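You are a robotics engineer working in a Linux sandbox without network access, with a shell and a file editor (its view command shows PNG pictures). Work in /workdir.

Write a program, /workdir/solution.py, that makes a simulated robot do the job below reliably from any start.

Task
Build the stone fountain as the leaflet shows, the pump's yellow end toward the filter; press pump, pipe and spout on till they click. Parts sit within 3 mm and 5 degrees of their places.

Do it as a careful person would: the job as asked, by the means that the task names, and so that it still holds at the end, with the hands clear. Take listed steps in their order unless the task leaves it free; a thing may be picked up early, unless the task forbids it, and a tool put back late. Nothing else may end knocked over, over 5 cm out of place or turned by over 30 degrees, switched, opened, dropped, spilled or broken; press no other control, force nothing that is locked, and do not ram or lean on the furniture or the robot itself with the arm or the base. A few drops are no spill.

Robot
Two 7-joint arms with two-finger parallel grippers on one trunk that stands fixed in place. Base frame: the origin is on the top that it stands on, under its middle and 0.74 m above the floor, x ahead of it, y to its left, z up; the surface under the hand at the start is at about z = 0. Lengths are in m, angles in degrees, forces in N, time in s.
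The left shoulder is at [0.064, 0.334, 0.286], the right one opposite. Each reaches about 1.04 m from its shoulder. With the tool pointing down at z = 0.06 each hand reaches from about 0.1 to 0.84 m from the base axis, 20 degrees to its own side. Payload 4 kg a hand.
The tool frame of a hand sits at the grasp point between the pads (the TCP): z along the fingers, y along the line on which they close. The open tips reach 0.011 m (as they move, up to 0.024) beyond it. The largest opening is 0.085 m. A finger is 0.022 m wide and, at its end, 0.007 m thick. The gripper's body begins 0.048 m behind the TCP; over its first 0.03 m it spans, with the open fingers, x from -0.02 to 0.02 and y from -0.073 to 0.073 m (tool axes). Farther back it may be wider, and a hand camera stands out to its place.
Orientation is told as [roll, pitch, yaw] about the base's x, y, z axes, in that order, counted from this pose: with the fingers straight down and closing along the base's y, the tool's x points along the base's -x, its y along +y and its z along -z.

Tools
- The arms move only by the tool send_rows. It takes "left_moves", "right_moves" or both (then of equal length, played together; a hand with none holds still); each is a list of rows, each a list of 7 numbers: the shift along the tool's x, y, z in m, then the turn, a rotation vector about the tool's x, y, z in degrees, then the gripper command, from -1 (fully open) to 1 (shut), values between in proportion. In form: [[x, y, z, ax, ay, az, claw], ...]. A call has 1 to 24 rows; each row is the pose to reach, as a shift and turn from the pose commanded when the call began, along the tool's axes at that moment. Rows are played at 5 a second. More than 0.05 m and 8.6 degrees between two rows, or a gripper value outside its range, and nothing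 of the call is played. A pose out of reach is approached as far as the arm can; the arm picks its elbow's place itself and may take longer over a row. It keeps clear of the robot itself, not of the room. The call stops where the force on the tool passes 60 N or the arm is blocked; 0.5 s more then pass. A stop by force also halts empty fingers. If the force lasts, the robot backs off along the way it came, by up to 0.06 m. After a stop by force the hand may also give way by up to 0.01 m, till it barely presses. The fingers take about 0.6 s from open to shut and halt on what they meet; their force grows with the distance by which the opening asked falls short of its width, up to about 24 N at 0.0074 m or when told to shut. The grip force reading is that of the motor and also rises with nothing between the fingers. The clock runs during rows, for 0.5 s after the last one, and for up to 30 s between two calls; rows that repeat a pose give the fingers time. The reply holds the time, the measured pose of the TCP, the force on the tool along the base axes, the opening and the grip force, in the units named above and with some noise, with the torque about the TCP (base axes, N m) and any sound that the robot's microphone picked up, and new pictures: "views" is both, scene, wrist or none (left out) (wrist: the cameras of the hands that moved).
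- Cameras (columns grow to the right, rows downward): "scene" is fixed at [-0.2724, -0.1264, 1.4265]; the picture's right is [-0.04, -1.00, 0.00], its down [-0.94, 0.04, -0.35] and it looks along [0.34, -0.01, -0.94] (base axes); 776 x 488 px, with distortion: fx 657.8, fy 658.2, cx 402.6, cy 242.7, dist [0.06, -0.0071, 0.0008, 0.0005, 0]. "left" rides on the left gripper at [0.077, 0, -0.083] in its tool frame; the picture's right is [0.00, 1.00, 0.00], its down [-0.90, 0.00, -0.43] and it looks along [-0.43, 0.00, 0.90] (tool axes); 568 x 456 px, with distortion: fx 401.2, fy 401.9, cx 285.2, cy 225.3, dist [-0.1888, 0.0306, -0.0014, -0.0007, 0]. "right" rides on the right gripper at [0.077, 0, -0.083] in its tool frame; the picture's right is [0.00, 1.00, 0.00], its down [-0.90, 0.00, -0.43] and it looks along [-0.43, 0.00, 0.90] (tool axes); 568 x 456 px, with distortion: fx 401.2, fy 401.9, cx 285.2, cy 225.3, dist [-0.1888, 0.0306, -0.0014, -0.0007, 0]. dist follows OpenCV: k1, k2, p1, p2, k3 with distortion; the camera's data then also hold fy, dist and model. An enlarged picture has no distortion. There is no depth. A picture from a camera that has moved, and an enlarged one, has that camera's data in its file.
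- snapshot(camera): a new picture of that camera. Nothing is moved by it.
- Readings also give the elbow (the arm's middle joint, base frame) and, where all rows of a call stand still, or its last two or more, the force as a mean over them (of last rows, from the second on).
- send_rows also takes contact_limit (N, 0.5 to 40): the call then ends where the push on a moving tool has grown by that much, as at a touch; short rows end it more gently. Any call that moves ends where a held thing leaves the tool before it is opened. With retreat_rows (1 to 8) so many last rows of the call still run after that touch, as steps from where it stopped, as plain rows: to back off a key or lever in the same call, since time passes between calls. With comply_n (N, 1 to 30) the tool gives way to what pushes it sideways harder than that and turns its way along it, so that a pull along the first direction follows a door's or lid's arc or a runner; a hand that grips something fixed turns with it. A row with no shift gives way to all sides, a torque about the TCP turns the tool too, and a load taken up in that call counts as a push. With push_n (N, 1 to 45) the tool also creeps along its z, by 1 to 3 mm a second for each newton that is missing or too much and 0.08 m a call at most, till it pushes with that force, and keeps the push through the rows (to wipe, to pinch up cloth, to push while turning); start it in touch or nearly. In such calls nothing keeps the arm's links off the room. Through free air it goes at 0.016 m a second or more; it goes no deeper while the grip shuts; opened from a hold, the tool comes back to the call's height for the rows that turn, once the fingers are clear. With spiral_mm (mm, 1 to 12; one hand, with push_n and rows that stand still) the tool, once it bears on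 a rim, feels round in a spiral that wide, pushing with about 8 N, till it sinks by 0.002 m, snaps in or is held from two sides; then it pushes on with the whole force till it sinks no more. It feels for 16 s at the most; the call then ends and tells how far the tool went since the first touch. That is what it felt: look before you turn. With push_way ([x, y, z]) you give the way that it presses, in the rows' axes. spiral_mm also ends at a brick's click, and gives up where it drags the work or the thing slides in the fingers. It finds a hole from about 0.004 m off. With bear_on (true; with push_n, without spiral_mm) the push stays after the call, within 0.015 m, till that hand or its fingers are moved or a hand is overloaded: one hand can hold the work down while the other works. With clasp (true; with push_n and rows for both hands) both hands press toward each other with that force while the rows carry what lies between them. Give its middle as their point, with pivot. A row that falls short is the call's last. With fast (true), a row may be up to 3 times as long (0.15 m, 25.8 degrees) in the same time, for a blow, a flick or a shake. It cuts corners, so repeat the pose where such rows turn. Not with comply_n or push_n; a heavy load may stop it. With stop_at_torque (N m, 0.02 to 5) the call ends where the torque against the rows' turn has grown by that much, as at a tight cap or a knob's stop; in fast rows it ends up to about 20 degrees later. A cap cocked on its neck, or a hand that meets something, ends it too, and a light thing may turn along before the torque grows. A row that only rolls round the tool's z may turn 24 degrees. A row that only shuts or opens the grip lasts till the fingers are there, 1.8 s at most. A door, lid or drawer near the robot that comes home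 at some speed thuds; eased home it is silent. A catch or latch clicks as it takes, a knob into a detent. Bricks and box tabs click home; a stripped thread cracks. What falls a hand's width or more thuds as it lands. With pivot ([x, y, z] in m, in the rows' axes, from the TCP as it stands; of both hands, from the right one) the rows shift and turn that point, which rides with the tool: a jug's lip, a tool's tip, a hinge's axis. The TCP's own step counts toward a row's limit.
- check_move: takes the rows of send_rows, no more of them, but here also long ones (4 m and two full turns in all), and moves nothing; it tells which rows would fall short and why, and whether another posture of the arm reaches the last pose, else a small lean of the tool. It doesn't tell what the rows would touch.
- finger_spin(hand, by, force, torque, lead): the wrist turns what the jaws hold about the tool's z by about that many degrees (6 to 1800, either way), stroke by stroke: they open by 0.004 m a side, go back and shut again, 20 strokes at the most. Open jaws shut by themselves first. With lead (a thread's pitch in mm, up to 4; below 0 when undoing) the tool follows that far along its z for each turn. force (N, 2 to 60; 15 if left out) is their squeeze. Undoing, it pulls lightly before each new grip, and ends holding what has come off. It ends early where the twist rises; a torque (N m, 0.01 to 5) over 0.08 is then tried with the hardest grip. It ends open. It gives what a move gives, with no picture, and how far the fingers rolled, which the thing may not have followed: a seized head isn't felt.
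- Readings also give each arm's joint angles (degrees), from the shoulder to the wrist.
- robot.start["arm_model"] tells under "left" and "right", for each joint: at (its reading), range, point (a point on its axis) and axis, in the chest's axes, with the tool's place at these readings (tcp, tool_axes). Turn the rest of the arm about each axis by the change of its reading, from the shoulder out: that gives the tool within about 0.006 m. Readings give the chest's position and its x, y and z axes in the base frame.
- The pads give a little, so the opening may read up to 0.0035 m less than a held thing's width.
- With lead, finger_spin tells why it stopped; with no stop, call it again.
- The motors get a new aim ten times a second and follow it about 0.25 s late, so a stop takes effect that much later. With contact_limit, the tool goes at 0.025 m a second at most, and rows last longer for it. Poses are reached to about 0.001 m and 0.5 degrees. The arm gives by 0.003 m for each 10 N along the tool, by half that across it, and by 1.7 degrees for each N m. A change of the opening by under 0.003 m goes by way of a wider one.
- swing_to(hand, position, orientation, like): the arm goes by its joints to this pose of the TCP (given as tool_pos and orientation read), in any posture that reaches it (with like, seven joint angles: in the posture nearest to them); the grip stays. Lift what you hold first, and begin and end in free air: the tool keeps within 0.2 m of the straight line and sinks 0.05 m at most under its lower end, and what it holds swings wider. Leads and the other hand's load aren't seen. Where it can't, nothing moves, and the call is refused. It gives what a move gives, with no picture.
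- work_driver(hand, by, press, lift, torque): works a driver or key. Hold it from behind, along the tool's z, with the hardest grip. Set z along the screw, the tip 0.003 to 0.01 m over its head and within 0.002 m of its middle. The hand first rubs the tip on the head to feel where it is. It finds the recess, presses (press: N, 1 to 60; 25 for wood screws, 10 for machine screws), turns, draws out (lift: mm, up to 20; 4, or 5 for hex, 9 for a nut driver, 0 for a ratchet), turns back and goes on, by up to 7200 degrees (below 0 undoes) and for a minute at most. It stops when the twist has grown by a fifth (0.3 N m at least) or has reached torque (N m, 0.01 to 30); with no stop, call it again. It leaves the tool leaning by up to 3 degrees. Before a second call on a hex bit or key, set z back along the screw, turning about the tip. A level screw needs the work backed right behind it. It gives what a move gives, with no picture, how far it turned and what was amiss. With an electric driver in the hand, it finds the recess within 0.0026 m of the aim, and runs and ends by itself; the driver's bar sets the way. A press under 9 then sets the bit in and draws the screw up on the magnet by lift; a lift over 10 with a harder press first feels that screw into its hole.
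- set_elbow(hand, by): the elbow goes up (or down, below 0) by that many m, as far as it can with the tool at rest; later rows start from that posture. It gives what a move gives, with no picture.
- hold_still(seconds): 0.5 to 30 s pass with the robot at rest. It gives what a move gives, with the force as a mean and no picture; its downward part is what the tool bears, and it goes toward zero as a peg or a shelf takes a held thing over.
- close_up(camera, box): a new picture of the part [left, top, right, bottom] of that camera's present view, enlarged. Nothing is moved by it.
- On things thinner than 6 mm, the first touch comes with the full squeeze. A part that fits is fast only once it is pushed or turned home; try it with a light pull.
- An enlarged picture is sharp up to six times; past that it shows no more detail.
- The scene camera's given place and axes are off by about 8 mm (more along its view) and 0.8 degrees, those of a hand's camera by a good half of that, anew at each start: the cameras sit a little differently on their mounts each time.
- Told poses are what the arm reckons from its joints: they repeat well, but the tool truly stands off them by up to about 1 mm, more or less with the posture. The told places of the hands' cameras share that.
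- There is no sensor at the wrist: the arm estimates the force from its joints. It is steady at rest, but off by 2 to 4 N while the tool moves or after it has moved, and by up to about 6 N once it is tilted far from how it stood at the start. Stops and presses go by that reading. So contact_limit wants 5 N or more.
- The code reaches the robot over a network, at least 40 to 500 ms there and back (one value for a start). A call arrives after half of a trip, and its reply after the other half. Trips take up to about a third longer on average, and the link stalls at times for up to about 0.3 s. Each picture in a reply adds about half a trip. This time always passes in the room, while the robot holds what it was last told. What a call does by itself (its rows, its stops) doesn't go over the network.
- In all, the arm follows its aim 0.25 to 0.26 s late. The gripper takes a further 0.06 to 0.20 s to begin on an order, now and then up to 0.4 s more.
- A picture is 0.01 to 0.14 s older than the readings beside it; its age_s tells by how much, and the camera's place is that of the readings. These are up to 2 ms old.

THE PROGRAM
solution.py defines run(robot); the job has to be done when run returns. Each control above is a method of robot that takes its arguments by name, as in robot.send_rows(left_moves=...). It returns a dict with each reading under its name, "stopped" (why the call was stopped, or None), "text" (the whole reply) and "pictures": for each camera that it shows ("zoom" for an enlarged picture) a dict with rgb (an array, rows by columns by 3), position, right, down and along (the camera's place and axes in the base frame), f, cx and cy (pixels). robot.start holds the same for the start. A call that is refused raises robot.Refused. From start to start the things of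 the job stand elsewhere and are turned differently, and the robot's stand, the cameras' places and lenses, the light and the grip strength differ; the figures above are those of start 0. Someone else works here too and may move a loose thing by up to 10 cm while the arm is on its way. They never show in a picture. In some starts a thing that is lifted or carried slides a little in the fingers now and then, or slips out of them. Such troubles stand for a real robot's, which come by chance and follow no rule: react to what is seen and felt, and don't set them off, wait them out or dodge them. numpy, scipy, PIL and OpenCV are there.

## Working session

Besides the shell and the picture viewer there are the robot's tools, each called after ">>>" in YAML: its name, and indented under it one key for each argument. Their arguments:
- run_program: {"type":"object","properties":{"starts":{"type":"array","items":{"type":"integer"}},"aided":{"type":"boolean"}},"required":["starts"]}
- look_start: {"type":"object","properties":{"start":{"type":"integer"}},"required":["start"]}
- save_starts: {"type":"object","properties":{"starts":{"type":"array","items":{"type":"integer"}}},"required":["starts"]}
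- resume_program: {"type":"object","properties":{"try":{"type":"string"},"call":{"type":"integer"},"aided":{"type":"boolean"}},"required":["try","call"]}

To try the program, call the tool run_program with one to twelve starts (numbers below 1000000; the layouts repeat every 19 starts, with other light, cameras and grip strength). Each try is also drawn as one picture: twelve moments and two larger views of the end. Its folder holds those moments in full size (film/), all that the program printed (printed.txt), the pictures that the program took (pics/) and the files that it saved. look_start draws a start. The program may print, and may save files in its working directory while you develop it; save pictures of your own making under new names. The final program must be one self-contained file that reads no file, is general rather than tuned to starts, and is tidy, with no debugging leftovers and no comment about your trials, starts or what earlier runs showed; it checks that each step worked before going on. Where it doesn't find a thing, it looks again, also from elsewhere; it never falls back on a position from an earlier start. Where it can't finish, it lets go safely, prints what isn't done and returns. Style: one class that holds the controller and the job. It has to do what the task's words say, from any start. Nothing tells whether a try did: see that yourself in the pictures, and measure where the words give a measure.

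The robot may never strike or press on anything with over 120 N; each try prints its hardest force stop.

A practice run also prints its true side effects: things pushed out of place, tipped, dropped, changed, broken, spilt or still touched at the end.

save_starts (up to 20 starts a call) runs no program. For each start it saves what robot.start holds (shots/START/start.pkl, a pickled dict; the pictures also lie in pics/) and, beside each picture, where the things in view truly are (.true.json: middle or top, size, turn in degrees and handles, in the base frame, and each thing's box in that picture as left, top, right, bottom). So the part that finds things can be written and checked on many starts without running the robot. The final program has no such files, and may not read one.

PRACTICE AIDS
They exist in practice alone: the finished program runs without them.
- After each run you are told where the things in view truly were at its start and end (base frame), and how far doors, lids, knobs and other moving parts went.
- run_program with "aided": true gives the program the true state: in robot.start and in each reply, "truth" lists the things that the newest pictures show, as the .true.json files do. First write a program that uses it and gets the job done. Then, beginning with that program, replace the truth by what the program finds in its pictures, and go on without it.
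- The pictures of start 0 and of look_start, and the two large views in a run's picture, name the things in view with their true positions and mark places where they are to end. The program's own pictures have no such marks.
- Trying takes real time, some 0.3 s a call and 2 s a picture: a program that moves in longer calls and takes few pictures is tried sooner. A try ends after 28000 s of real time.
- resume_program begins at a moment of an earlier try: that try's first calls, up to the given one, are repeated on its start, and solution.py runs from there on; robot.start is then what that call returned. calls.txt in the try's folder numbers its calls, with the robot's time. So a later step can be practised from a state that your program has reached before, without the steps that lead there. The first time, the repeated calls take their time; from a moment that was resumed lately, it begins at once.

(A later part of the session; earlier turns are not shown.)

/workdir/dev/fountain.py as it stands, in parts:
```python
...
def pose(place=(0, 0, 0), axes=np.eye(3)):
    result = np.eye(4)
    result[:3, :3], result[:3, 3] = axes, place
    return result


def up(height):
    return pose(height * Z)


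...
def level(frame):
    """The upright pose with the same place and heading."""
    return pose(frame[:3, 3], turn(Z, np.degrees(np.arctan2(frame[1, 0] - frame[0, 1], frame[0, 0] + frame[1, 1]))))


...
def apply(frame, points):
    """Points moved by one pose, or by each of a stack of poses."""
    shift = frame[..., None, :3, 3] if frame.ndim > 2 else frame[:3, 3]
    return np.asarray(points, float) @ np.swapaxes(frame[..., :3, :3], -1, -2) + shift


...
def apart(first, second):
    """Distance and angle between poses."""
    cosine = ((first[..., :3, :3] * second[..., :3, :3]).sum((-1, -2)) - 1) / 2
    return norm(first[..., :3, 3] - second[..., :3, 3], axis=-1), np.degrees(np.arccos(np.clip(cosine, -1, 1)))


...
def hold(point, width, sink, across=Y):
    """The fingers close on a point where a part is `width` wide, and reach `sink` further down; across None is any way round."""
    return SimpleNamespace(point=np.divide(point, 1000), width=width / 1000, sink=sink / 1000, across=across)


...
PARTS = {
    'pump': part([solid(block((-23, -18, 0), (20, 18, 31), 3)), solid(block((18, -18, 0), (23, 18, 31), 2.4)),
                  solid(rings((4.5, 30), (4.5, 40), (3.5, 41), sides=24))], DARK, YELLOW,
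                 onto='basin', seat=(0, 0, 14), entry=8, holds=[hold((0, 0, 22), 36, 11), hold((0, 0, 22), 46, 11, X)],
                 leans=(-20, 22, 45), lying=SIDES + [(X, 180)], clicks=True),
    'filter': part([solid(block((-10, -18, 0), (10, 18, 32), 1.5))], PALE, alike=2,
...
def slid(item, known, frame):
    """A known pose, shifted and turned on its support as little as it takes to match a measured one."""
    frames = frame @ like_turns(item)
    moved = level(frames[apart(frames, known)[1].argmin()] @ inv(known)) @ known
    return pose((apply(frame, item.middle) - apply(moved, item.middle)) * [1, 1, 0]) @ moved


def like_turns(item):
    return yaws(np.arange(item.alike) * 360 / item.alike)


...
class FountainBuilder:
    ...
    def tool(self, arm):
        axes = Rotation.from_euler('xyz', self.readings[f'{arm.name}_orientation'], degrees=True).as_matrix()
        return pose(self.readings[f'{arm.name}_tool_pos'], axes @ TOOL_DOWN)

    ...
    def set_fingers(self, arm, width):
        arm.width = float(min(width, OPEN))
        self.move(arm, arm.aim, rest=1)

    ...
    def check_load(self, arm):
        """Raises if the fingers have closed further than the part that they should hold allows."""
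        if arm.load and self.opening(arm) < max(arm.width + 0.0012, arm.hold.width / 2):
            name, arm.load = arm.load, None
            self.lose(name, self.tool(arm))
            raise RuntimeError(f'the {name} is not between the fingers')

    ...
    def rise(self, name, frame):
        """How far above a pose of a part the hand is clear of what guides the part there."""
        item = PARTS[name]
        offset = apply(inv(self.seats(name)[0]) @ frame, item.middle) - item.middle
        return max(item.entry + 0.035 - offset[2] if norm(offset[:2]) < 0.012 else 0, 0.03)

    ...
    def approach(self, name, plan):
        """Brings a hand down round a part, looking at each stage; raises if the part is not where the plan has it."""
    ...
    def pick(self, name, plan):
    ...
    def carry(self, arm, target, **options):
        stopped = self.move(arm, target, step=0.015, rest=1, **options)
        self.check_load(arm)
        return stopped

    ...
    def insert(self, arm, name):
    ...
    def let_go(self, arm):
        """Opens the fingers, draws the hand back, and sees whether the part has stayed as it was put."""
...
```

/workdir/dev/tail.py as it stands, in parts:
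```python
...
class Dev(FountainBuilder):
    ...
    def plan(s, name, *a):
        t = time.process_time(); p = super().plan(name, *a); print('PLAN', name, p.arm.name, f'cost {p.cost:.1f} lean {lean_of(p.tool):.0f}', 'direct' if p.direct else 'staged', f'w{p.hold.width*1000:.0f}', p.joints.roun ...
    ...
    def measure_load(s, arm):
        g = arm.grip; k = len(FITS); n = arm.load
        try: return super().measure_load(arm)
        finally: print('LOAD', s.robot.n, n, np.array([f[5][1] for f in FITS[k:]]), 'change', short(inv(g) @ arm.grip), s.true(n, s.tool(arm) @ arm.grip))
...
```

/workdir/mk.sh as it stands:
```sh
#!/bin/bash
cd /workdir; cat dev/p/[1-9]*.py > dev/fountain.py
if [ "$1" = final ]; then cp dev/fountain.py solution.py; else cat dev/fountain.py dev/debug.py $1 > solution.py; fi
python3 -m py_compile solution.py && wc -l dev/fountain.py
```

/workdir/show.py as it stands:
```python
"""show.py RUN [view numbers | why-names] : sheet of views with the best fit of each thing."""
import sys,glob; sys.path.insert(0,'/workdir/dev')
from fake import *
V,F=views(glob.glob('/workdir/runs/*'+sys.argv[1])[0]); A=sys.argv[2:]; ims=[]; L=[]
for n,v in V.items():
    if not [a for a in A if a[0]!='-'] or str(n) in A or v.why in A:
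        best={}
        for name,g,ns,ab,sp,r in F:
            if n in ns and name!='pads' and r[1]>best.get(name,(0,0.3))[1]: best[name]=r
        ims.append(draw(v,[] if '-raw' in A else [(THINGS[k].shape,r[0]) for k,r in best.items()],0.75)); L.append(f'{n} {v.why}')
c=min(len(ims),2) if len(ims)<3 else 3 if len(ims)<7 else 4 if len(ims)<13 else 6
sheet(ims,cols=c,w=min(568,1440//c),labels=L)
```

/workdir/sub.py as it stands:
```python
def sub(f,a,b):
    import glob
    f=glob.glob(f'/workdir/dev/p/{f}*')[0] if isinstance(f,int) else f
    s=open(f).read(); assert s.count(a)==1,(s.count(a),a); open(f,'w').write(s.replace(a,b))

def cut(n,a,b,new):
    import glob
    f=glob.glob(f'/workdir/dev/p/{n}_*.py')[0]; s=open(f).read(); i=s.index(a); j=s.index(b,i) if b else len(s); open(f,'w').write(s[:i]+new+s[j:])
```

>>> run_program:
  starts: [1,3]
  aided: true

```text
start 1: the program ran to its end; ended at 598 s after 358 calls; force stops 0; side effects: none; picture: runs/020_start1/film.png
truly, at the start (base frame, m): fountain basin middle [0.386, -0.081, 0.032], turned -93.0 degrees; filter block middle [0.256, 0.203, 0.016], turned -91.0 degrees; basin cover middle [0.53, 0.273, 0.01], turned 81.0 degrees; large black stone middle [0.476, -0.465, 0.012], turned -77.0 degrees; red stone middle [0.085, -0.207, 0.011], turned -111.0 degrees; green stone middle [0.253, -0.308, 0.01], turned 113.0 degrees; small white stone middle [0.219, -0.424, 0.009], turned 44.0 degrees; cordless pump middle [0.141, 0.235, 0.021], turned 8.0 degrees; copper pipe middle [0.363, 0.121, 0.071], turned 62.0 degrees; copper spout middle [0.356, -0.363, 0.012], turned -139.0 degrees; leaflet middle [0.626, -0.128, 0.133], turned -88.0 degrees; peg stand middle [0.363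, 0.121, 0.015], turned 62.0 degrees
truly, at the end (base frame, m): fountain basin middle [0.386, -0.081, 0.032], turned -93.0 degrees; filter block middle [0.384, -0.122, 0.03], turned -93.0 degrees; basin cover middle [0.387, -0.081, 0.062], turned 87.0 degrees; large black stone middle [0.386, -0.082, 0.083], turned -94.0 degrees; red stone middle [0.387, -0.081, 0.105], turned -68.0 degrees; green stone middle [0.386, -0.083, 0.125], turned -113.0 degrees; small white stone middle [0.386, -0.081, 0.144], turned -83.0 degrees; copper pipe middle [0.386, -0.081, 0.105], turned 48.0 degrees; copper spout middle [0.386, -0.081, 0.167], turned -93.0 degrees
built; 9; cpu 56; setback: the red stone is not between the fingers; setback: the red stone is not between the fingers

start 3: the program ran to its end; ended at 438 s after 193 calls; force stops 0; side effects: none; picture: runs/020_start3/film.png
truly, at the start (base frame, m): fountain basin middle [0.347, -0.19, 0.032], turned -90.0 degrees; filter block middle [0.165, -0.124, 0.016], turned 6.0 degrees; basin cover middle [0.262, 0.192, 0.01], turned -108.0 degrees; large black stone middle [0.423, -0.532, 0.012], turned -51.0 degrees; red stone middle [0.295, -0.389, 0.011], turned -4.0 degrees; green stone middle [0.143, -0.471, 0.01], turned 55.0 degrees; small white stone middle [0.18, -0.252, 0.009], turned -126.0 degrees; cordless pump middle [0.523, 0.082, 0.021], turned 30.0 degrees; copper pipe middle [0.325, -0.007, 0.071], turned 96.0 degrees; copper spout middle [0.447, -0.033, 0.012], turned 98.0 degrees; leaflet middle [0.621, -0.24, 0.133], turned -90.0 degrees; peg stand middle [0.325, -0.007, 0.015], turned 96.0 degrees
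truly, at the end (base frame, m): fountain basin middle [0.347, -0.19, 0.032], turned -90.0 degrees; filter block middle [0.347, -0.232, 0.03], turned 90.0 degrees; basin cover middle [0.262, 0.192, 0.01], turned -108.0 degrees; large black stone middle [0.423, -0.532, 0.012], turned -51.0 degrees; red stone middle [0.295, -0.389, 0.011], turned -4.0 degrees; green stone middle [0.143, -0.471, 0.01], turned 55.0 degrees; small white stone middle [0.18, -0.252, 0.009], turned -126.0 degrees; cordless pump middle [0.347, -0.19, 0.035], turned -90.0 degrees; copper pipe middle [0.378, -0.061, 0.013], turned 43.0 degrees; copper spout middle [0.447, -0.033, 0.012], turned 98.0 degrees; peg stand middle [0.328, -0.011, 0.015], turned 95.0 degrees; leaflet middle [0.621, -0.24, 0.133], turned -90.0 degrees
built; 2; cpu 108; setback: the pipe is not between the fingers; setback: no hand can take the pipe and put it in; setback: no hand can take the pipe and put it in; setback: no hand can take the pipe and put it in; setback: the pipe is not where the hand went; setback: no hand can take the pipe and put it in; setback: no hand can take the pipe and put it in; setback: no hand can take the pipe and put it in
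```

View /workdir/runs/020_start1/film.png

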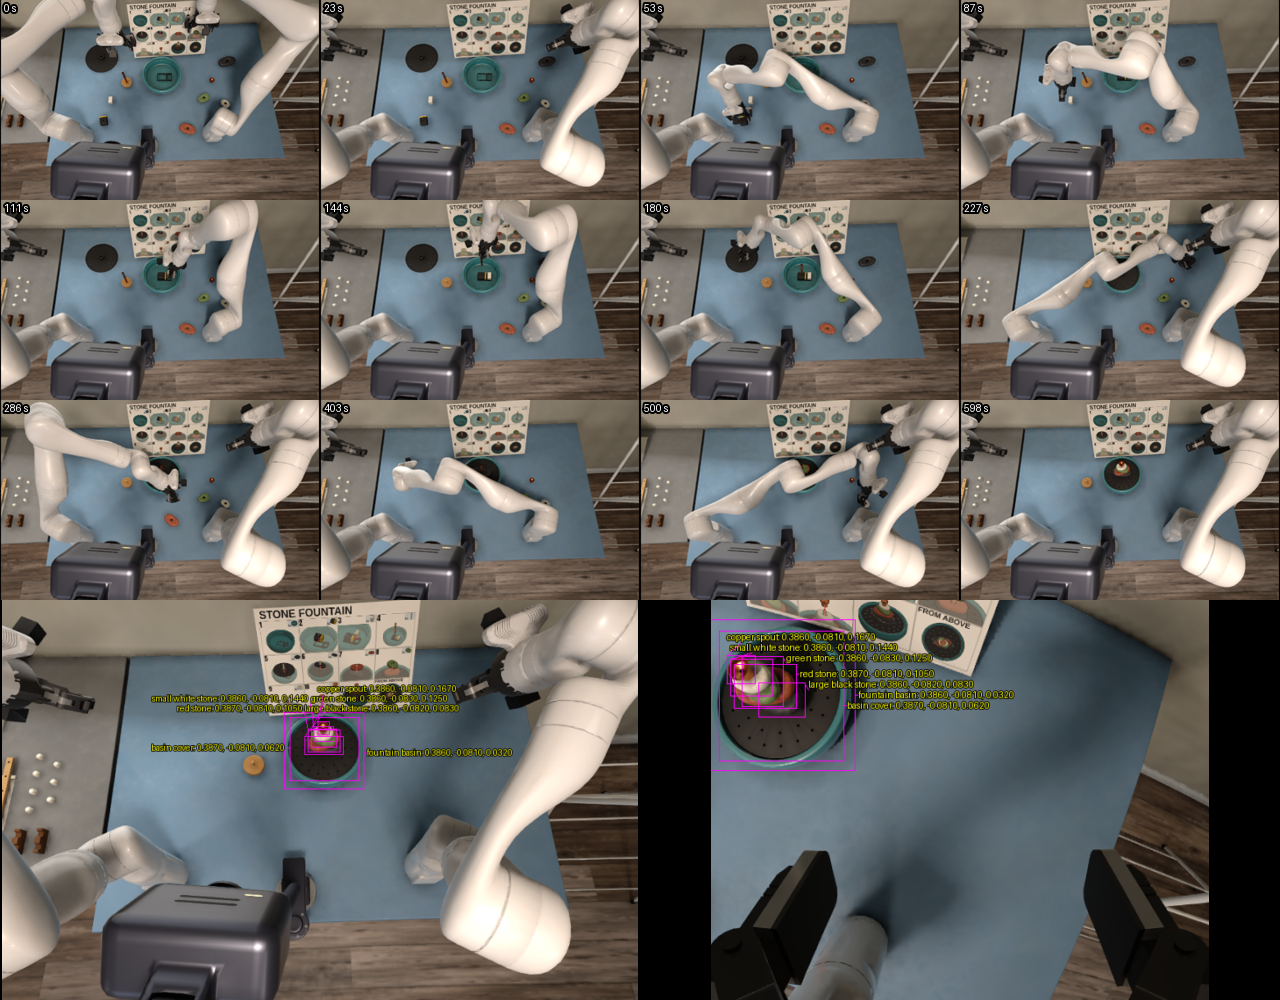

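```bash
cd /workdir && grep -v '^  \[' runs/020_start1/log.txt | cut -c1-190 | grep -v "^SURVEY.*lost \[\] new \[\] moved \[\]"
```

```text
CAL right 0.92 [ 71.29   2.66 -81.81] [-25.24  -0.71  90.74]
CAL left 0.89 [ 73.3   -2.49 -80.57] [-25.7   -0.14  89.69]
SURVEY 3 lost [] new ['spout', 'white stone', 'black stone', 'green stone', 'basin'] moved []
SURVEY 5 lost [] new ['stand', 'filter', 'pipe'] moved []
SURVEY 7 lost [] new ['red stone'] moved []
SURVEY 10 lost [] new ['cover'] moved []
SURVEY 14 lost [] new ['pump'] moved []
HOME pump False 399.9mm 101.2deg err [ 0.88 -0.36 -0.5 ] yaw 1.2 tilt 0.0/0 foot 0.0
PLAN pump right cost 3.8 lean 22 direct w36 [ 71.  53.   0.  64. -20.  74. 126.] 0.4s
LOAD 25 pump [0.86 0.86 0.86] change [-0.18  0.22 -0.33] [0.05 0.25 0.15] err [-0.94  0.06 -0.13] yaw 0.5 tilt 0.3/0 foot 0.03
LOAD 29 pump [0.86 0.86 0.86] change [-0.09  0.14  0.06] [ 0.22 -0.18 -0.1 ] err [-0.88  0.11  0.43] yaw -0.3 tilt 0.3/0 foot 0.057
SIGHT 33 basin 0.75 change [0.07 1.98 0.76] err [-0.33  0.86  0.76] yaw -0.1 tilt 0.0/0 foot 0.0
LOAD 35 pump [0.88 0.83 0.84] change [-0.01 -0.08 -0.21] [-0.18 -0.12  0.05] err [-1.    0.8  -0.58] yaw -0.0 tilt 0.1/0 foot 0.041
HOME pump True 0.2mm 0.5deg err [-0.14  1.14  0.4 ] yaw -0.0 tilt 0.5/0 foot 0.014
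HOME filter False 349.3mm 2.1deg err [ 0.46  0.32 -1.71] yaw 0.1 tilt 0.0/0 foot 0.0
PLAN filter right cost 3.1 lean 15 direct w36 [ 66.  38.  -0.  94. -10.  34.  30.] 1.0s
LOAD 55 filter [0.82 0.82 0.73] change [-0.16  0.38  0.3 ] [-0.04  0.1  -0.  ] err [-0.21  0.34 -0.18] yaw -0.3 tilt 0.1/0 foot 0.03
LOAD 60 filter [0.9 0.9 0.9] change [ 0.03 -0.03  0.04] [ 0.17 -0.18 -0.07] err [ 0.05  0.09 -1.13] yaw -0.3 tilt 0.4/0 foot 0.062
SIGHT 64 basin 0.75 change [-0.07 -0.16  0.24] err [-0.4   0.71  1.  ] yaw -0.3 tilt 0.0/0 foot 0.0
LOAD 66 filter [0.91 0.91 0.91] change [-0.    0.03 -0.02] [ 0.23  0.02 -0.07] err [-0.93  0.03 -0.96] yaw -0.5 tilt 0.2/0 foot 0.046
HOME filter True 0.9mm 0.9deg err [-0.62  0.04  0.24] yaw -0.4 tilt 0.9/0 foot 0.014
HOME pipe False 205.8mm 2.1deg err [ 2.02 -0.69 -6.43] yaw -3.2 tilt 0.0/0 foot 0.012
PLAN pipe right cost 0.6 lean 15 direct w12 [ 48.  33.  -0.  84. -17.  59.  79.] 4.8s
LOAD 83 pipe [0.77 0.78 0.78] change [-1.26  2.43  0.68] [1.2  0.39 0.18] err [-0.59 -0.82 -5.34] yaw -4.6 tilt 1.3/0 foot 0.041
LOAD 86 pipe [0.76 0.76 0.76] change [-2.01  2.91 -0.49] [ 1.61  1.19 -0.17] err [-0.34  0.89 -4.59] yaw -5.3 tilt 2.1/1 foot 0.095
SIGHT 90 pump 0.77 change [-0.22  0.37 -0.41] err [-0.62  1.07  0.09] yaw -0.1 tilt 0.0/0 foot 0.014
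LOAD 92 pipe [0.75 0.75 0.75] change [-0.1   0.16 -0.26] [0.15 0.07 0.1 ] err [ 0.   -0.08 -5.72] yaw -5.0 tilt 0.2/2 foot 0.078
HOME pipe True 6.9mm 1.6deg err [ 0.05 -0.09 -6.75] yaw -6.9 tilt 1.4/0 foot 0.045
HOME cover False 385.4mm 5.7deg err [-0.87  0.74 -0.83] yaw 0.2 tilt 0.0/0 foot 0.0
PLAN cover right cost 2.8 lean 36 direct w32 [ 40.  60.  -0.  58. -41.  48.  80.] 1.9s
SIGHT 106 pipe 0.82 change [ 0.34 -0.5  -1.66] err [-0.28  0.57 -1.56] yaw -6.1 tilt 0.0/0 foot 0.045
LOAD 116 cover [0.84 0.84 0.84] change [ 0.34  0.21 -1.15] [-0.14 -0.12  0.15] err [-0.91  0.58  0.1 ] yaw 0.4 tilt 0.2/0 foot 0.029
LOAD 120 cover [0.81 0.81 0.8 ] change [-0.03  0.46 -3.06] [-0.58  0.06  1.75] err [-0.78  0.8  -0.57] yaw -0.3 tilt 0.7/0 foot 0.194
LOAD 122 cover [0.82 0.82 0.82] change [ 0.05 -0.01 -0.06] [0.04 0.06 0.02] err [-1.21  0.23 -0.98] yaw -0.1 tilt 0.3/0 foot 0.181
HOME cover True 1.7mm 0.3deg err [-0.34  0.02 -0.18] yaw 0.0 tilt 0.3/0 foot 0.052
HOME black stone False 402.6mm 16.5deg err [ 1.52 -0.99 -1.07] yaw 0.4 tilt 0.0/0 foot 0.0
PLAN black stone left cost 3.8 lean 36 direct w57 [ 59.  78.  -0.  17. -13.  51.  23.] 0.2s
LOAD 142 black stone [0.7  0.66 0.66] change [ 0.01  0.04 -0.87] [0.2  0.28 0.1 ] err [ 0.41  0.6  -0.39] yaw 0.4 tilt 0.3/0 foot 0.032
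LOAD 146 black stone [0.61 0.61 0.61] change [-0.13 -0.01  0.43] [-0.05 -0.83 -0.15] err [ 0.09  0.4  -0.06] yaw 0.6 tilt 0.6/0 foot 0.198
SIGHT 150 pipe 0.75 change [ 0.93 -0.23 -0.66] err [ 0.65  0.35 -2.22] yaw -6.1 tilt 0.0/0 foot 0.045
LOAD 152 black stone [0.56 0.56 0.56] change [ 0.12 -0.07 -0.03] [-0.   -0.31  0.08] err [-0.28 -0.14  0.22] yaw 0.2 tilt 0.4/0 foot 0.179
HOME black stone True 1.8mm 1.3deg err [ 0.75  0.54 -0.74] yaw 0.8 tilt 1.3/0 foot 0.071
HOME red stone False 340.1mm 43.6deg err [-0.14 -0.5  -0.35] yaw -0.7 tilt 0.0/0 foot 0.0
PLAN red stone left cost 5.1 lean 29 direct w52 [ 52.  42. -39. 113.  51.  11. -14.] 0.2s
LOAD 172 red stone [0.72 0.72 0.74] change [ 0.1  -1.01  0.04] [ 0.03 -0.1  -0.35] err [-0.56  0.27 -0.67] yaw -0.8 tilt 0.1/0 foot 0.03
setback: the red stone is not between the fingers
EXAMINE 184 red stone [ 0.24 -0.15  0.14] True err [ 0.83 -0.95 -0.34] yaw 0.0 tilt 178.7/180 foot 0.0
HOME red stone False 266.2mm 179.1deg err [ 0.83 -0.95 -0.34] yaw 0.0 tilt 178.7/180 foot 0.0
PLAN red stone right cost 15.6 lean -41 staged w52 [ 60.  41.   0. 112.  -7.  68.  -3.] 0.8s
LOAD 195 red stone [0.72 0.72 0.72] change [-0.02 -0.66 -0.64] [ 1.08 -0.86  1.08] err [ 1.66  0.35 -0.26] yaw 0.7 tilt 178.8/180 foot 0.029
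LOAD 201 red stone [0.74 0.74 0.74] change [0.54 0.44 1.64] [ 0.55 -2.11  0.63] err [-2.06  0.8   1.43] yaw 3.3 tilt 62.8/64 foot 0.029
EXAMINE 217 red stone [0.39 0.33 0.01] True err [-0.35 -0.01 -0.68] yaw -1.2 tilt 1.5/0 foot 0.0
HOME red stone False 421.7mm 99.9deg err [-0.35 -0.01 -0.68] yaw -1.2 tilt 1.5/0 foot 0.0
PLAN red stone right cost 4.6 lean 36 direct w52 [ 73.  54.  -0.  72.  46.  34. -75.] 0.2s
LOAD 228 red stone [0.69 0.71 0.7 ] change [-0.08 -1.27 -0.47] [ 0.78 -1.16 -0.1 ] err [-0.48 -0.38 -0.49] yaw -0.2 tilt 0.8/0 foot 0.028
setback: the red stone is not between the fingers
EXAMINE 240 red stone [0.39 0.27 0.01] True err [-0.12 -0.56 -0.52] yaw -0.9 tilt 1.0/0 foot 0.0
HOME red stone False 378.1mm 81.2deg err [-0.12 -0.56 -0.52] yaw -0.9 tilt 1.0/0 foot 0.0
PLAN red stone right cost 3.9 lean 29 direct w52 [ 71.  56.  -0.  65.  34.  49. -78.] 0.2s
LOAD 249 red stone [0.71 0.72 0.71] change [ 0.1  -0.82  0.7 ] [ 0.25 -0.04 -0.13] err [-0.63 -0.28 -0.21] yaw -0.2 tilt 0.8/0 foot 0.029
LOAD 253 red stone [0.71 0.7  0.7 ] change [-0.08 -0.14  0.11] [ 0.24 -0.37 -0.03] err [-1.5   0.56  0.03] yaw -1.0 tilt 0.6/1 foot 0.197
SIGHT 257 pipe 0.78 change [-0.81  0.47  0.89] err [-0.16  0.82 -1.32] yaw -6.1 tilt 0.0/0 foot 0.045
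LOAD 259 red stone [0.7 0.7 0.7] change [-0.01  0.05  0.04] [ 0.06 -0.12 -0.05] err [-0.89  0.23 -0.07] yaw -1.0 tilt 0.0/0 foot 0.181
HOME red stone True 1.5mm 1.8deg err [-1.29  0.1   0.02] yaw 0.3 tilt 1.8/0 foot 0.094
HOME green stone False 287.9mm 134.3deg err [ 1.72 -1.63  0.11] yaw -0.5 tilt 0.0/0 foot 0.0
PLAN green stone left cost 5.4 lean 22 direct w47 [ 74.  46.  -0.  81.   5.  30. -10.] 0.2s
LOAD 280 green stone [0.75 0.75 0.75] change [ 0.14  0.   -0.48] [ 0.14 -0.74 -0.33] err [ 0.98 -1.08 -0.13] yaw -0.1 tilt 0.8/0 foot 0.03
LOAD 284 green stone [0.7  0.74 0.75] change [-0.12  0.68  0.34] [ 3.73  0.16 -1.26] err [ 1.09  1.16 -0.22] yaw -1.3 tilt 3.7/1 foot 0.198
SIGHT 288 pipe 0.70 change [ 0.41 -0.79 -0.65] err [ 0.25  0.02 -1.97] yaw -6.1 tilt 0.0/0 foot 0.045
LOAD 290 green stone [0.73 0.73 0.73] change [ 0.03 -0.02 -0.04] [-0.21 -0.05  0.07] err [1.2  0.82 0.35] yaw -0.9 tilt 0.3/4 foot 0.178
HOME green stone True 1.7mm 0.5deg err [0.84 1.73 0.25] yaw -0.0 tilt 0.5/0 foot 0.115
HOME white stone False 403.9mm 126.7deg err [-0.45  0.7   0.03] yaw -0.4 tilt 0.0/0 foot 0.0
PLAN white stone left cost 6.5 lean 22 direct w40 [ 70.  72.  -0.  23. -21.  76.  70.] 0.2s
LOAD 307 white stone [0.73 0.73 0.73] change [-0.09  0.34 -0.55] [ 0.15 -0.36  0.08] err [-0.23 -0.25 -0.43] yaw -0.0 tilt 0.4/0 foot 0.03
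LOAD 314 white stone [0.7  0.73 0.73] change [ 0.19  0.18 -0.28] [ 1.13 -1.12 -0.05] err [ 0.84  1.   -0.49] yaw -0.4 tilt 1.4/1 foot 0.197
SIGHT 318 pipe 0.73 change [ 0.01  0.15 -0.03] err [ 0.25  0.17 -2.  ] yaw -6.1 tilt 0.0/0 foot 0.045
LOAD 320 white stone [0.7  0.7  0.71] change [-0.06  0.13  0.2 ] [ 0.64  0.54 -0.07] err [ 0.92  0.9  -0.35] yaw -0.3 tilt 0.8/2 foot 0.18
HOME white stone True 1.9mm 1.5deg err [0.52 0.93 0.12] yaw -0.1 tilt 1.5/0 foot 0.135
HOME spout False 323.4mm 3.6deg err [ 1.65  0.05 -3.42] yaw 4.5 tilt 0.0/0 foot 0.0
PLAN spout left cost 2.5 lean 22 direct w29 [ 74.  65.  -0.  38.  21.  67. -67.] 2.3s
LOAD 339 spout [0.85 0.85 0.85] change [0.51 0.11 0.53] [-0.08 -0.44 -0.11] err [ 0.03  0.34 -0.78] yaw -0.2 tilt 0.4/0 foot 0.029
LOAD 343 spout [0.86 0.86 0.86] change [ 0.06 -0.    0.2 ] [-0.02 -0.14  0.03] err [ 0.25  0.2  -0.5 ] yaw -0.1 tilt 0.2/1 foot 0.197
SIGHT 347 pipe 0.69 change [ 0.06 -0.08  0.09] err [ 0.32  0.1  -1.91] yaw -6.1 tilt 0.0/0 foot 0.045
LOAD 349 spout [0.85 0.85 0.85] change [ 0.1  -0.03  0.07] [-0.07 -0.21 -0.17] err [ 0.19 -0.13 -0.33] yaw -0.4 tilt 0.2/1 foot 0.181
HOME spout True 1.9mm 3.6deg err [ 0.33  0.06 -0.95] yaw -3.6 tilt 0.6/0 foot 0.155
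```

```bash
cd /workdir && grep -E '^  \[(16[6-9]|17[0-9]|22[3-9]|23[0-4])\]' runs/020_start1/log.txt | cut -c1-230; echo; grep -v '^  \[' runs/020_start3/log.txt | cut -c1-190 | grep -v "^SURVEY.*lost \[\] new \[\] moved \[\]" | tail -50
```

```text
  [166] t273 send_ l [  86.7 -203.5   53.9] F[-0.5, -0.6, -0.2] o66.0/0 {'contact_limit': 10}   
  [168] t276 send_ l [  86.3 -203.2   23.3] F[-0.6, 0.4, 0.3] o66.0/0 {'contact_limit': 10}   
  [170] t278 send_ l [  86.5 -203.3   23.5] F[-1.9, -0.3, 1.1] o52.8/18    
  [171] t279 send_ l [  86.5 -203.6   53.8] F[-1.1, -0.3, -1.3] o52.8/17    
  [173] t283 swing l [ 238.3 -153.2  140.8] F[-1.2, -0.4, 0.8] o44.0/0  dq 0 q [ 34  33 -37 114  18  14  16] stopped (left hand): the held thing left the tool; the commanded pose is now the measured one 
  [174] t284 send_ l [ 237.6 -152.9  140.8] F[-1.3, -0.5, 0.1] o58.0/0    
  [175] t286 send_ l [ 237.8 -153.1  150.5] F[-1.0, -0.4, -0.8] o58.0/0    
  [176] t287 send_ l [ 237.8 -153.1  150.3] F[-0.3, 0.0, -1.1] o84.8/0    
  [178] t290 swing l [225.2 -82.  206.1] F[0.0, -1.0, -0.9] o84.8/0  dq 2 q [ 61  12  -2 121 -16  24  30]  
  [179] t292 send_ l [254.1 -54.  205.7] F[-1.0, -0.2, -0.8] o84.8/0    
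  [224] t371 send_ r [387.1 328.8  22.8] F[0.6, 1.9, 0.5] o66.0/0 {'contact_limit': 10}   
  [226] t373 send_ r [386.4 329.4  23.9] F[0.4, 3.1, 2.4] o52.8/18    
  [227] t374 send_ r [386.8 328.6  52.1] F[-0.5, 1.3, -1.1] o52.8/18    
  [229] t378 swing r [446.3 149.1 131.9] F[2.5, 0.6, 1.5] o44.0/0  dq 30 q [  71   48    5   79   40   55 -104] stopped (right hand): the held thing left the tool; the commanded pose is now the measured one 
  [230] t379 send_ r [443.7 151.2 129.4] F[-0.7, 1.1, 0.2] o58.0/0    
  [231] t380 send_ r [444.2 151.1 150.7] F[-0.4, -0.2, 1.2] o58.0/0    
  [232] t382 send_ r [444.1 151.2 150.8] F[-0.4, -0.4, 0.8] o85.2/0    
  [234] t385 swing r [316.2 245.2 206.3] F[0.1, 0.7, 0.7] o85.2/0  dq 0 q [ 76  38   0  76  26  54 -69]  

setback: no hand can take the pipe and put it in
EXAMINE 103 pipe [ 0.39 -0.07  0.01] True err [ 0.19  0.34 -0.88] yaw -3.9 tilt 82.6/97 foot -0.002
HOME pipe False 129.1mm 82.8deg err [ 0.19  0.34 -0.88] yaw -3.9 tilt 82.6/97 foot -0.002
setback: no hand can take the pipe and put it in
EXAMINE 111 pipe [ 0.39 -0.07  0.01] True err [ 0.01  0.32 -1.62] yaw -4.0 tilt 82.7/97 foot -0.002
HOME pipe False 129.1mm 82.9deg err [ 0.01  0.32 -1.62] yaw -4.0 tilt 82.7/97 foot -0.002
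setback: no hand can take the pipe and put it in
EXAMINE 119 pipe [ 0.38 -0.06  0.01] True err [ 0.2   0.28 -1.09] yaw -4.1 tilt 82.5/97 foot -0.002
HOME pipe False 129.0mm 82.7deg err [ 0.2   0.28 -1.09] yaw -4.1 tilt 82.5/97 foot -0.002
PLAN pipe left cost 13.0 lean 36 direct w12 [ 75.  33.   0. 129. -80. -32.  53.] 1.4s
setback: the pipe is not where the hand went
HOME pipe False 130.5mm 82.7deg err [ 0.2   1.09 -3.71] yaw -4.1 tilt 82.5/97 foot -0.002
setback: no hand can take the pipe and put it in
EXAMINE 136 pipe [ 0.38 -0.06  0.01] True err [ 0.09  0.4  -1.36] yaw -3.9 tilt 82.6/97 foot -0.002
HOME pipe False 129.2mm 82.8deg err [ 0.09  0.4  -1.36] yaw -3.9 tilt 82.6/97 foot -0.002
setback: no hand can take the pipe and put it in
EXAMINE 144 pipe [ 0.39 -0.07  0.01] True err [ 0.07  0.38 -1.6 ] yaw -4.0 tilt 82.6/97 foot -0.002
HOME pipe False 129.2mm 82.8deg err [ 0.07  0.38 -1.6 ] yaw -4.0 tilt 82.6/97 foot -0.002
setback: no hand can take the pipe and put it in
EXAMINE 152 pipe [ 0.38 -0.06  0.01] True err [ 0.23  0.45 -1.25] yaw -4.1 tilt 82.5/97 foot -0.002
HOME pipe False 129.2mm 82.7deg err [ 0.23  0.45 -1.25] yaw -4.1 tilt 82.5/97 foot -0.002
PLAN pipe left cost 13.3 lean 36 direct w12 [ 75.  33.   0. 129. -80. -32.  53.] 1.3s
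setback: the pipe is not where the hand went
HOME pipe False 130.3mm 82.7deg err [ 0.26  0.96 -3.66] yaw -4.2 tilt 82.5/97 foot -0.002
setback: no hand can take the pipe and put it in
EXAMINE 169 pipe [ 0.38 -0.06  0.01] True err [-43.05  32.88 -25.63] yaw 1.8 tilt 7.1/97 foot -0.002
HOME pipe False 203.9mm 7.1deg err [-43.05  32.88 -25.63] yaw 1.8 tilt 7.1/97 foot -0.002
PLAN pipe left cost 1.9 lean 8 direct w12 [ 53.  29.  -0. 109.   2.  34.  -9.] 3.4s
SURVEY 175 lost [] new [] moved ['pipe'] pipe [0.43] err [-34.31  31.01 -37.24] yaw 4.3 tilt 7.1/97 foot -0.002
setback: the fingers are not round the pipe
HOME pipe False 209.5mm 7.4deg err [-34.31  31.01 -37.24] yaw 4.3 tilt 7.1/97 foot -0.002
PLAN pipe left cost 3.9 lean 15 direct w12 [ 50.  28.  -0. 116.  -5.  21.  12.] 3.1s
SURVEY 182 lost [] new [] moved ['pipe'] pipe [0.44] err [-27.09  26.34 -62.41] yaw 3.9 tilt 7.1/97 foot -0.002
setback: the pipe is not where the hand went
HOME pipe False 222.3mm 7.3deg err [-27.09  26.34 -62.41] yaw 3.9 tilt 7.1/97 foot -0.002
setback: no hand can take the pipe and put it in
EXAMINE 193 pipe [ 0.39 -0.07  0.01] True err [-0.1   0.23 -1.96] yaw -4.1 tilt 82.2/97 foot -0.002
HOME pipe False 129.1mm 82.4deg err [-0.1   0.23 -1.96] yaw -4.1 tilt 82.2/97 foot -0.002
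setback: no hand can take the pipe and put it in
EXC Traceback (most recent call last):
  File "solution.py", line 1507, in run
    try: b.build()
         ~~~~~~~^^
  File "solution.py", line 1428, in build
    self.put_in(name)
    ~~~~~~~~~~~^^^^^^
  File "solution.py", line 1423, in put_in
    raise RuntimeError(f'the {name} could not be put in')
RuntimeError: the pipe could not be put in
```

View /workdir/runs/020_start3/film.png

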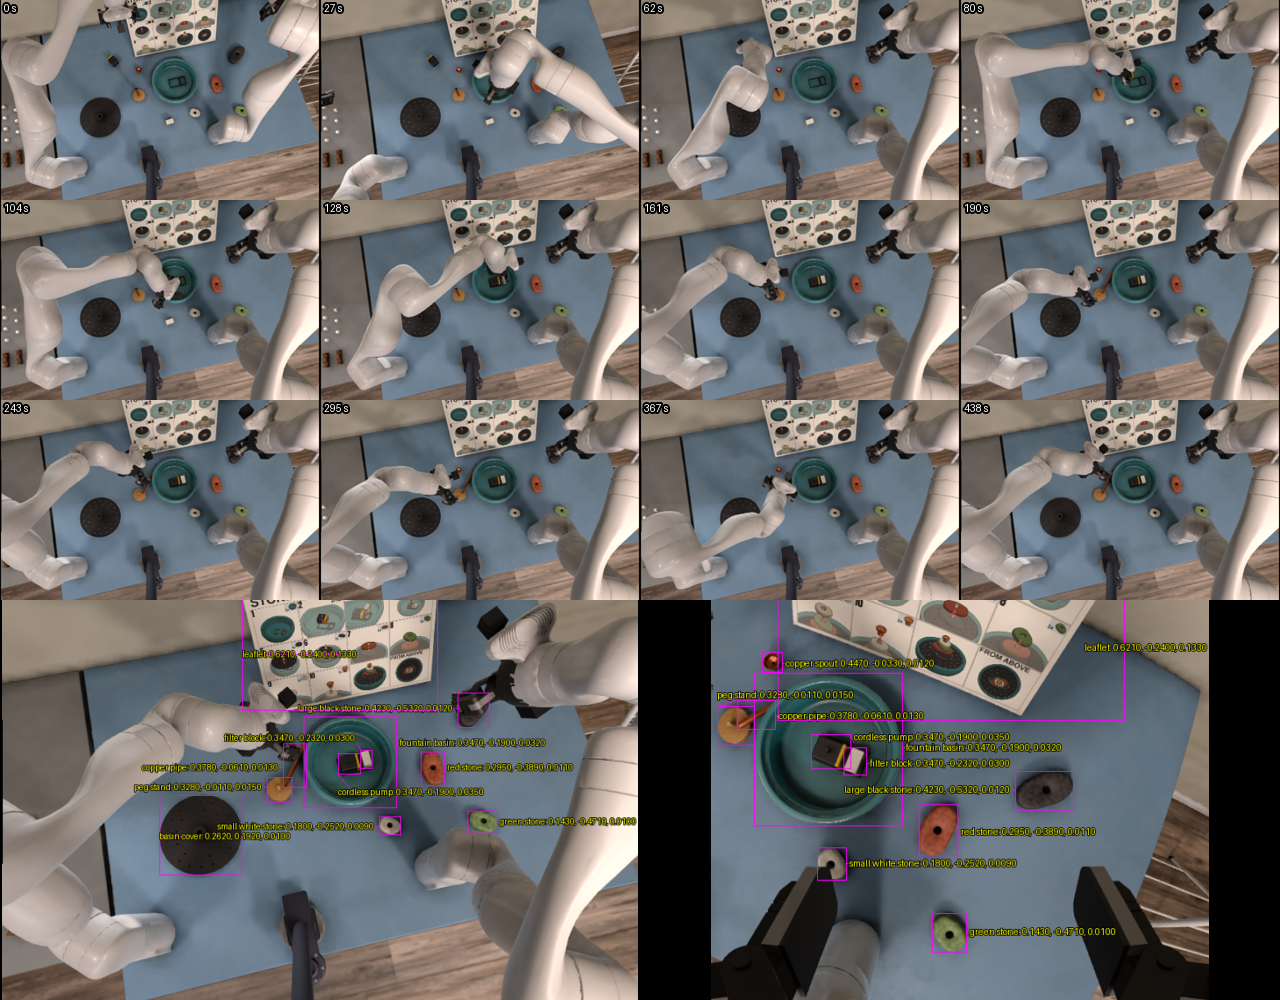

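```bash
cd /workdir && sed -n '/HOME filter True/,/EXAMINE/p' runs/020_start3/log.txt | cut -c1-210; sed -n '/PLAN pipe left cost 13.0/,/setback/p' runs/020_start3/log.txt | cut -c1-210;  python3 show.py 020_start3 80 82 84 99 101 103
```

```text
HOME filter True 0.4mm 0.7deg err [0.74 0.66 0.16] yaw 0.3 tilt 0.7/0 foot 0.014
HOME pipe False 188.3mm 1.3deg err [-0.57  1.32 -1.01] yaw -7.1 tilt 0.0/0 foot 0.012
PLAN pipe left cost 0.5 lean 15 direct w12 [ 44.  16.   0. 111. -16.  43.  58.] 4.8s
  [76] t161 swing l [324.2  -4.3 199.9] F[0.6, -1.9, 0.4] o85.0/0  dq 2 q [ 42  16  -2 111 -15  43  58]  
SURVEY 77 lost [] new [] moved [] pipe [0.83] err [ 0.48  1.7  -1.93] yaw -6.7 tilt 0.0/0 foot 0.012
  [78] t165 send_ l [325.7  -3.6 158.5] F[-0.3, -0.7, 2.9] o26.5/0 {'contact_limit': 10}   
SURVEY 79 lost [] new [] moved [] pipe [0.85] err [ 0.32  1.64 -1.66] yaw -4.7 tilt 0.0/0 foot 0.012
  [80] t168 send_ l [325.1  -3.8 129. ] F[-0.9, -1.7, 1.8] o26.5/0 {'contact_limit': 10}   
SURVEY 81 lost [] new [] moved [] pipe [0.84] err [ 0.1   1.97 -3.79] yaw -5.2 tilt 0.0/0 foot 0.012
  [82] t171 send_ l [325.1  -3.8 129.1] F[-0.6, -2.2, 1.8] o12.1/12    
  [83] t173 send_ l [324.9  -3.8 158.9] F[-0.3, -1.6, 1.4] o11.7/14    
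LOAD 84 pipe [0.45 0.46 0.78] change [ -0.28  -0.27 -15.94] [ 0.1   0.13 -3.08] err [ 0.03  0.46 -0.83] yaw -0.3 tilt 0.1/0 foot 0.022
  [85] t177 swing l [352.9 -67.9 257.4] F[-1.0, -1.8, 0.3] o8.2/0  dq 1 q [ 46  20  -2  94 -11  56  46] stopped (left hand): the held thing left the tool; the commanded pose is now the measured one 
setback: the pipe is not between the fingers
  [86] t179 send_ l [352.9 -67.8 257.1] F[-1.0, -2.2, 0.2] o21.8/0    
  [87] t181 send_ l [352.9 -67.8 257.1] F[-0.8, -2.1, 0.2] o85.0/0    
SURVEY 88 lost [] new [] moved []
  [89] t184 swing l [364.2  13.1 206.4] F[-2.3, -2.8, 1.5] o85.0/0  dq 3 q [ 32  14  -2 117 -31  35  70]  
  [90] t187 send_ l [424.7  13.1 206. ] F[-2.4, -2.3, 0.1] o85.0/0    
  [92] t190 send_ l [304.3  12.8 206.5] F[-0.4, -1.6, 0.9] o85.0/0    
  [94] t194 send_ l [364.4 -47.7 206.2] F[-0.3, -1.2, 0.6] o85.0/0    
EXAMINE 95 pipe [ 0.38 -0.06  0.01] True err [ 0.25  0.41 -1.83] yaw -3.8 tilt 82.9/97 foot -0.002
PLAN pipe left cost 13.0 lean 36 direct w12 [ 75.  33.   0. 129. -80. -32.  53.] 1.4s
  [120] t263 swing l [325.1 -47.5  96.3] F[-1.3, -4.0, 0.0] o85.0/0  dq 1 q [ 76  33   1 129 -80 -31  52]  
SURVEY 121 lost [] new [] moved [] pipe [0.78] err [ 0.36  0.37 -2.12] yaw -4.3 tilt 82.5/97 foot -0.002
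  [122] t266 send_ l [331.1 -39.   57.1] F[-2.2, -3.7, 0.2] o25.7/0 {'contact_limit': 10}   
SURVEY 123 lost [] new [] moved [] pipe [0.79] err [ 0.2   1.09 -3.71] yaw -4.1 tilt 82.5/97 foot -0.002
setback: the pipe is not where the hand went
```

```bash
cd /workdir && python3 show.py 020_start3 81 84 91 93 95 123
```

```text
(no output)
```

View /workdir/pics/a.png

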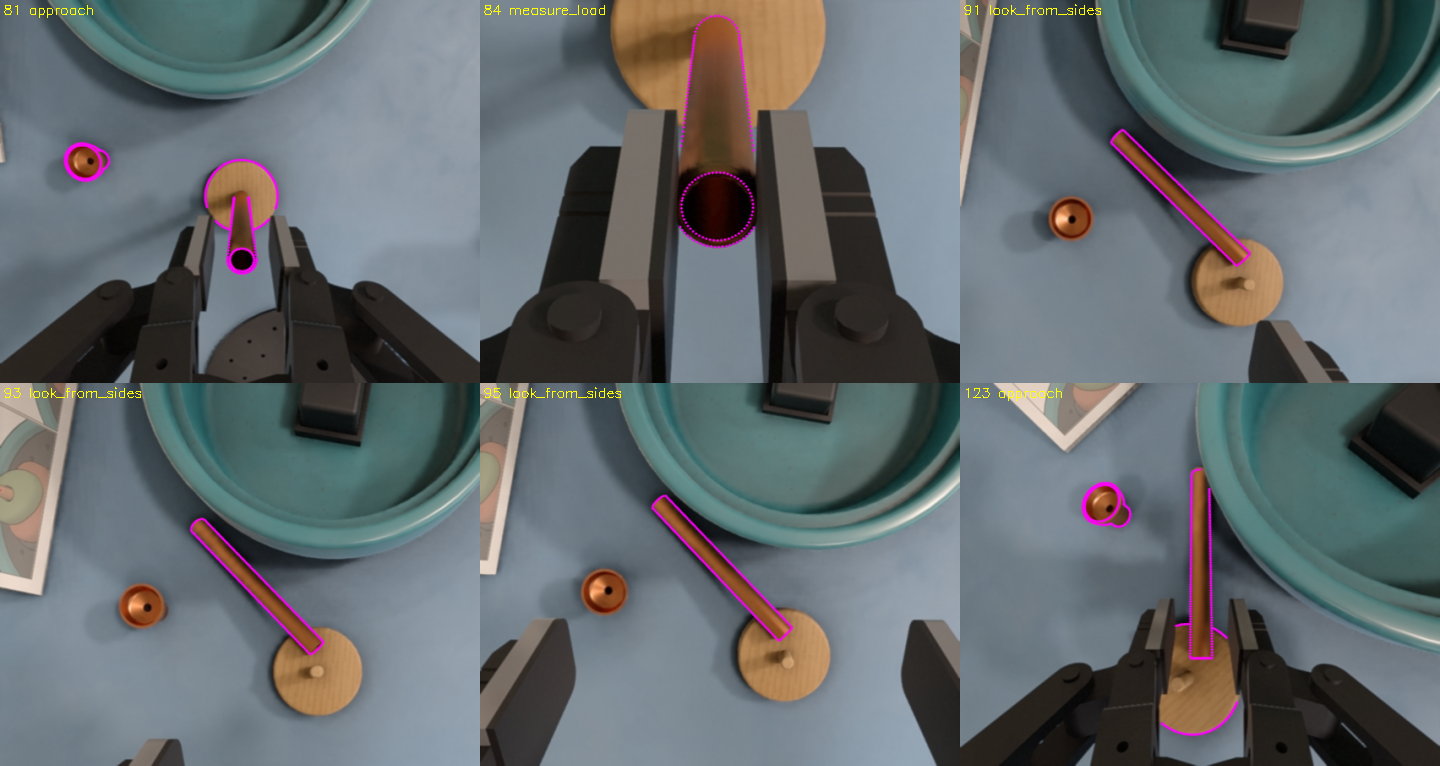

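```bash
cd /workdir && python3 - <<'E'
import sys; sys.path.insert(0,'/workdir')
from sub import sub, cut
cut(5,"def slid(","def like_turns",'''def slid(item, known, frame):
    """A known pose, shifted and turned on its support as little as it takes to match a measured one."""
    frames = frame @ like_turns(item)
    axes = level(frames[apart(frames, known)[1].argmin()] @ inv(known))[:3, :3] @ known[:3, :3]
    return pose((*apply(frame, item.middle)[:2], apply(known, item.middle)[2]), axes) @ pose(-item.middle)


''')
cut(8,"    def pick(","    def measure_load",'''    def pick(self, name, plan):
        """Takes a part and lifts it clear; one that slides toward the finger tips is put back for a new grip."""
        arm = plan.arm
        self.approach(name, plan)
        frame = self.places.pop(name)
        grip = inv(self.tool(arm)) @ frame
        self.set_fingers(arm, plan.hold.width - PARTS[name].squeeze)
        arm.load, arm.grip, arm.hold, self.clicked = name, grip, plan.hold, False
        self.check_load(arm)
        if self.carry(arm, up(self.rise(name, frame)) @ arm.aim):
            raise RuntimeError(f'the {name} does not come up')
        self.measure_load(arm)
        if norm(apply(arm.grip, arm.hold.point) - apply(grip, arm.hold.point)) > max(arm.hold.sink, 0.006):
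            self.put_down(arm, frame)
            raise RuntimeError(f'the {name} slid in the fingers')

''')
sub(8,'''        self.carry(arm, up(-0.0015) @ targets[choice] @ inv(arm.grip), contact_limit=8)
        self.let_go(arm)
''','''        self.put_down(arm, up(-0.0015) @ targets[choice])

    def put_down(self, arm, frame):
        self.carry(arm, frame @ inv(arm.grip), contact_limit=8)
        self.let_go(arm)
''')
E
grep -n "def cut" -A8 sub.py; ./mk.sh dev/tail.py
```

```text
6:def cut(n,a,b,new):
7-    import glob
8-    f=glob.glob(f'/workdir/dev/p/{n}_*.py')[0]; s=open(f).read(); i=s.index(a); j=s.index(b,i) if b else len(s); open(f,'w').write(s[:i]+new+s[j:])
1441 dev/fountain.py
```

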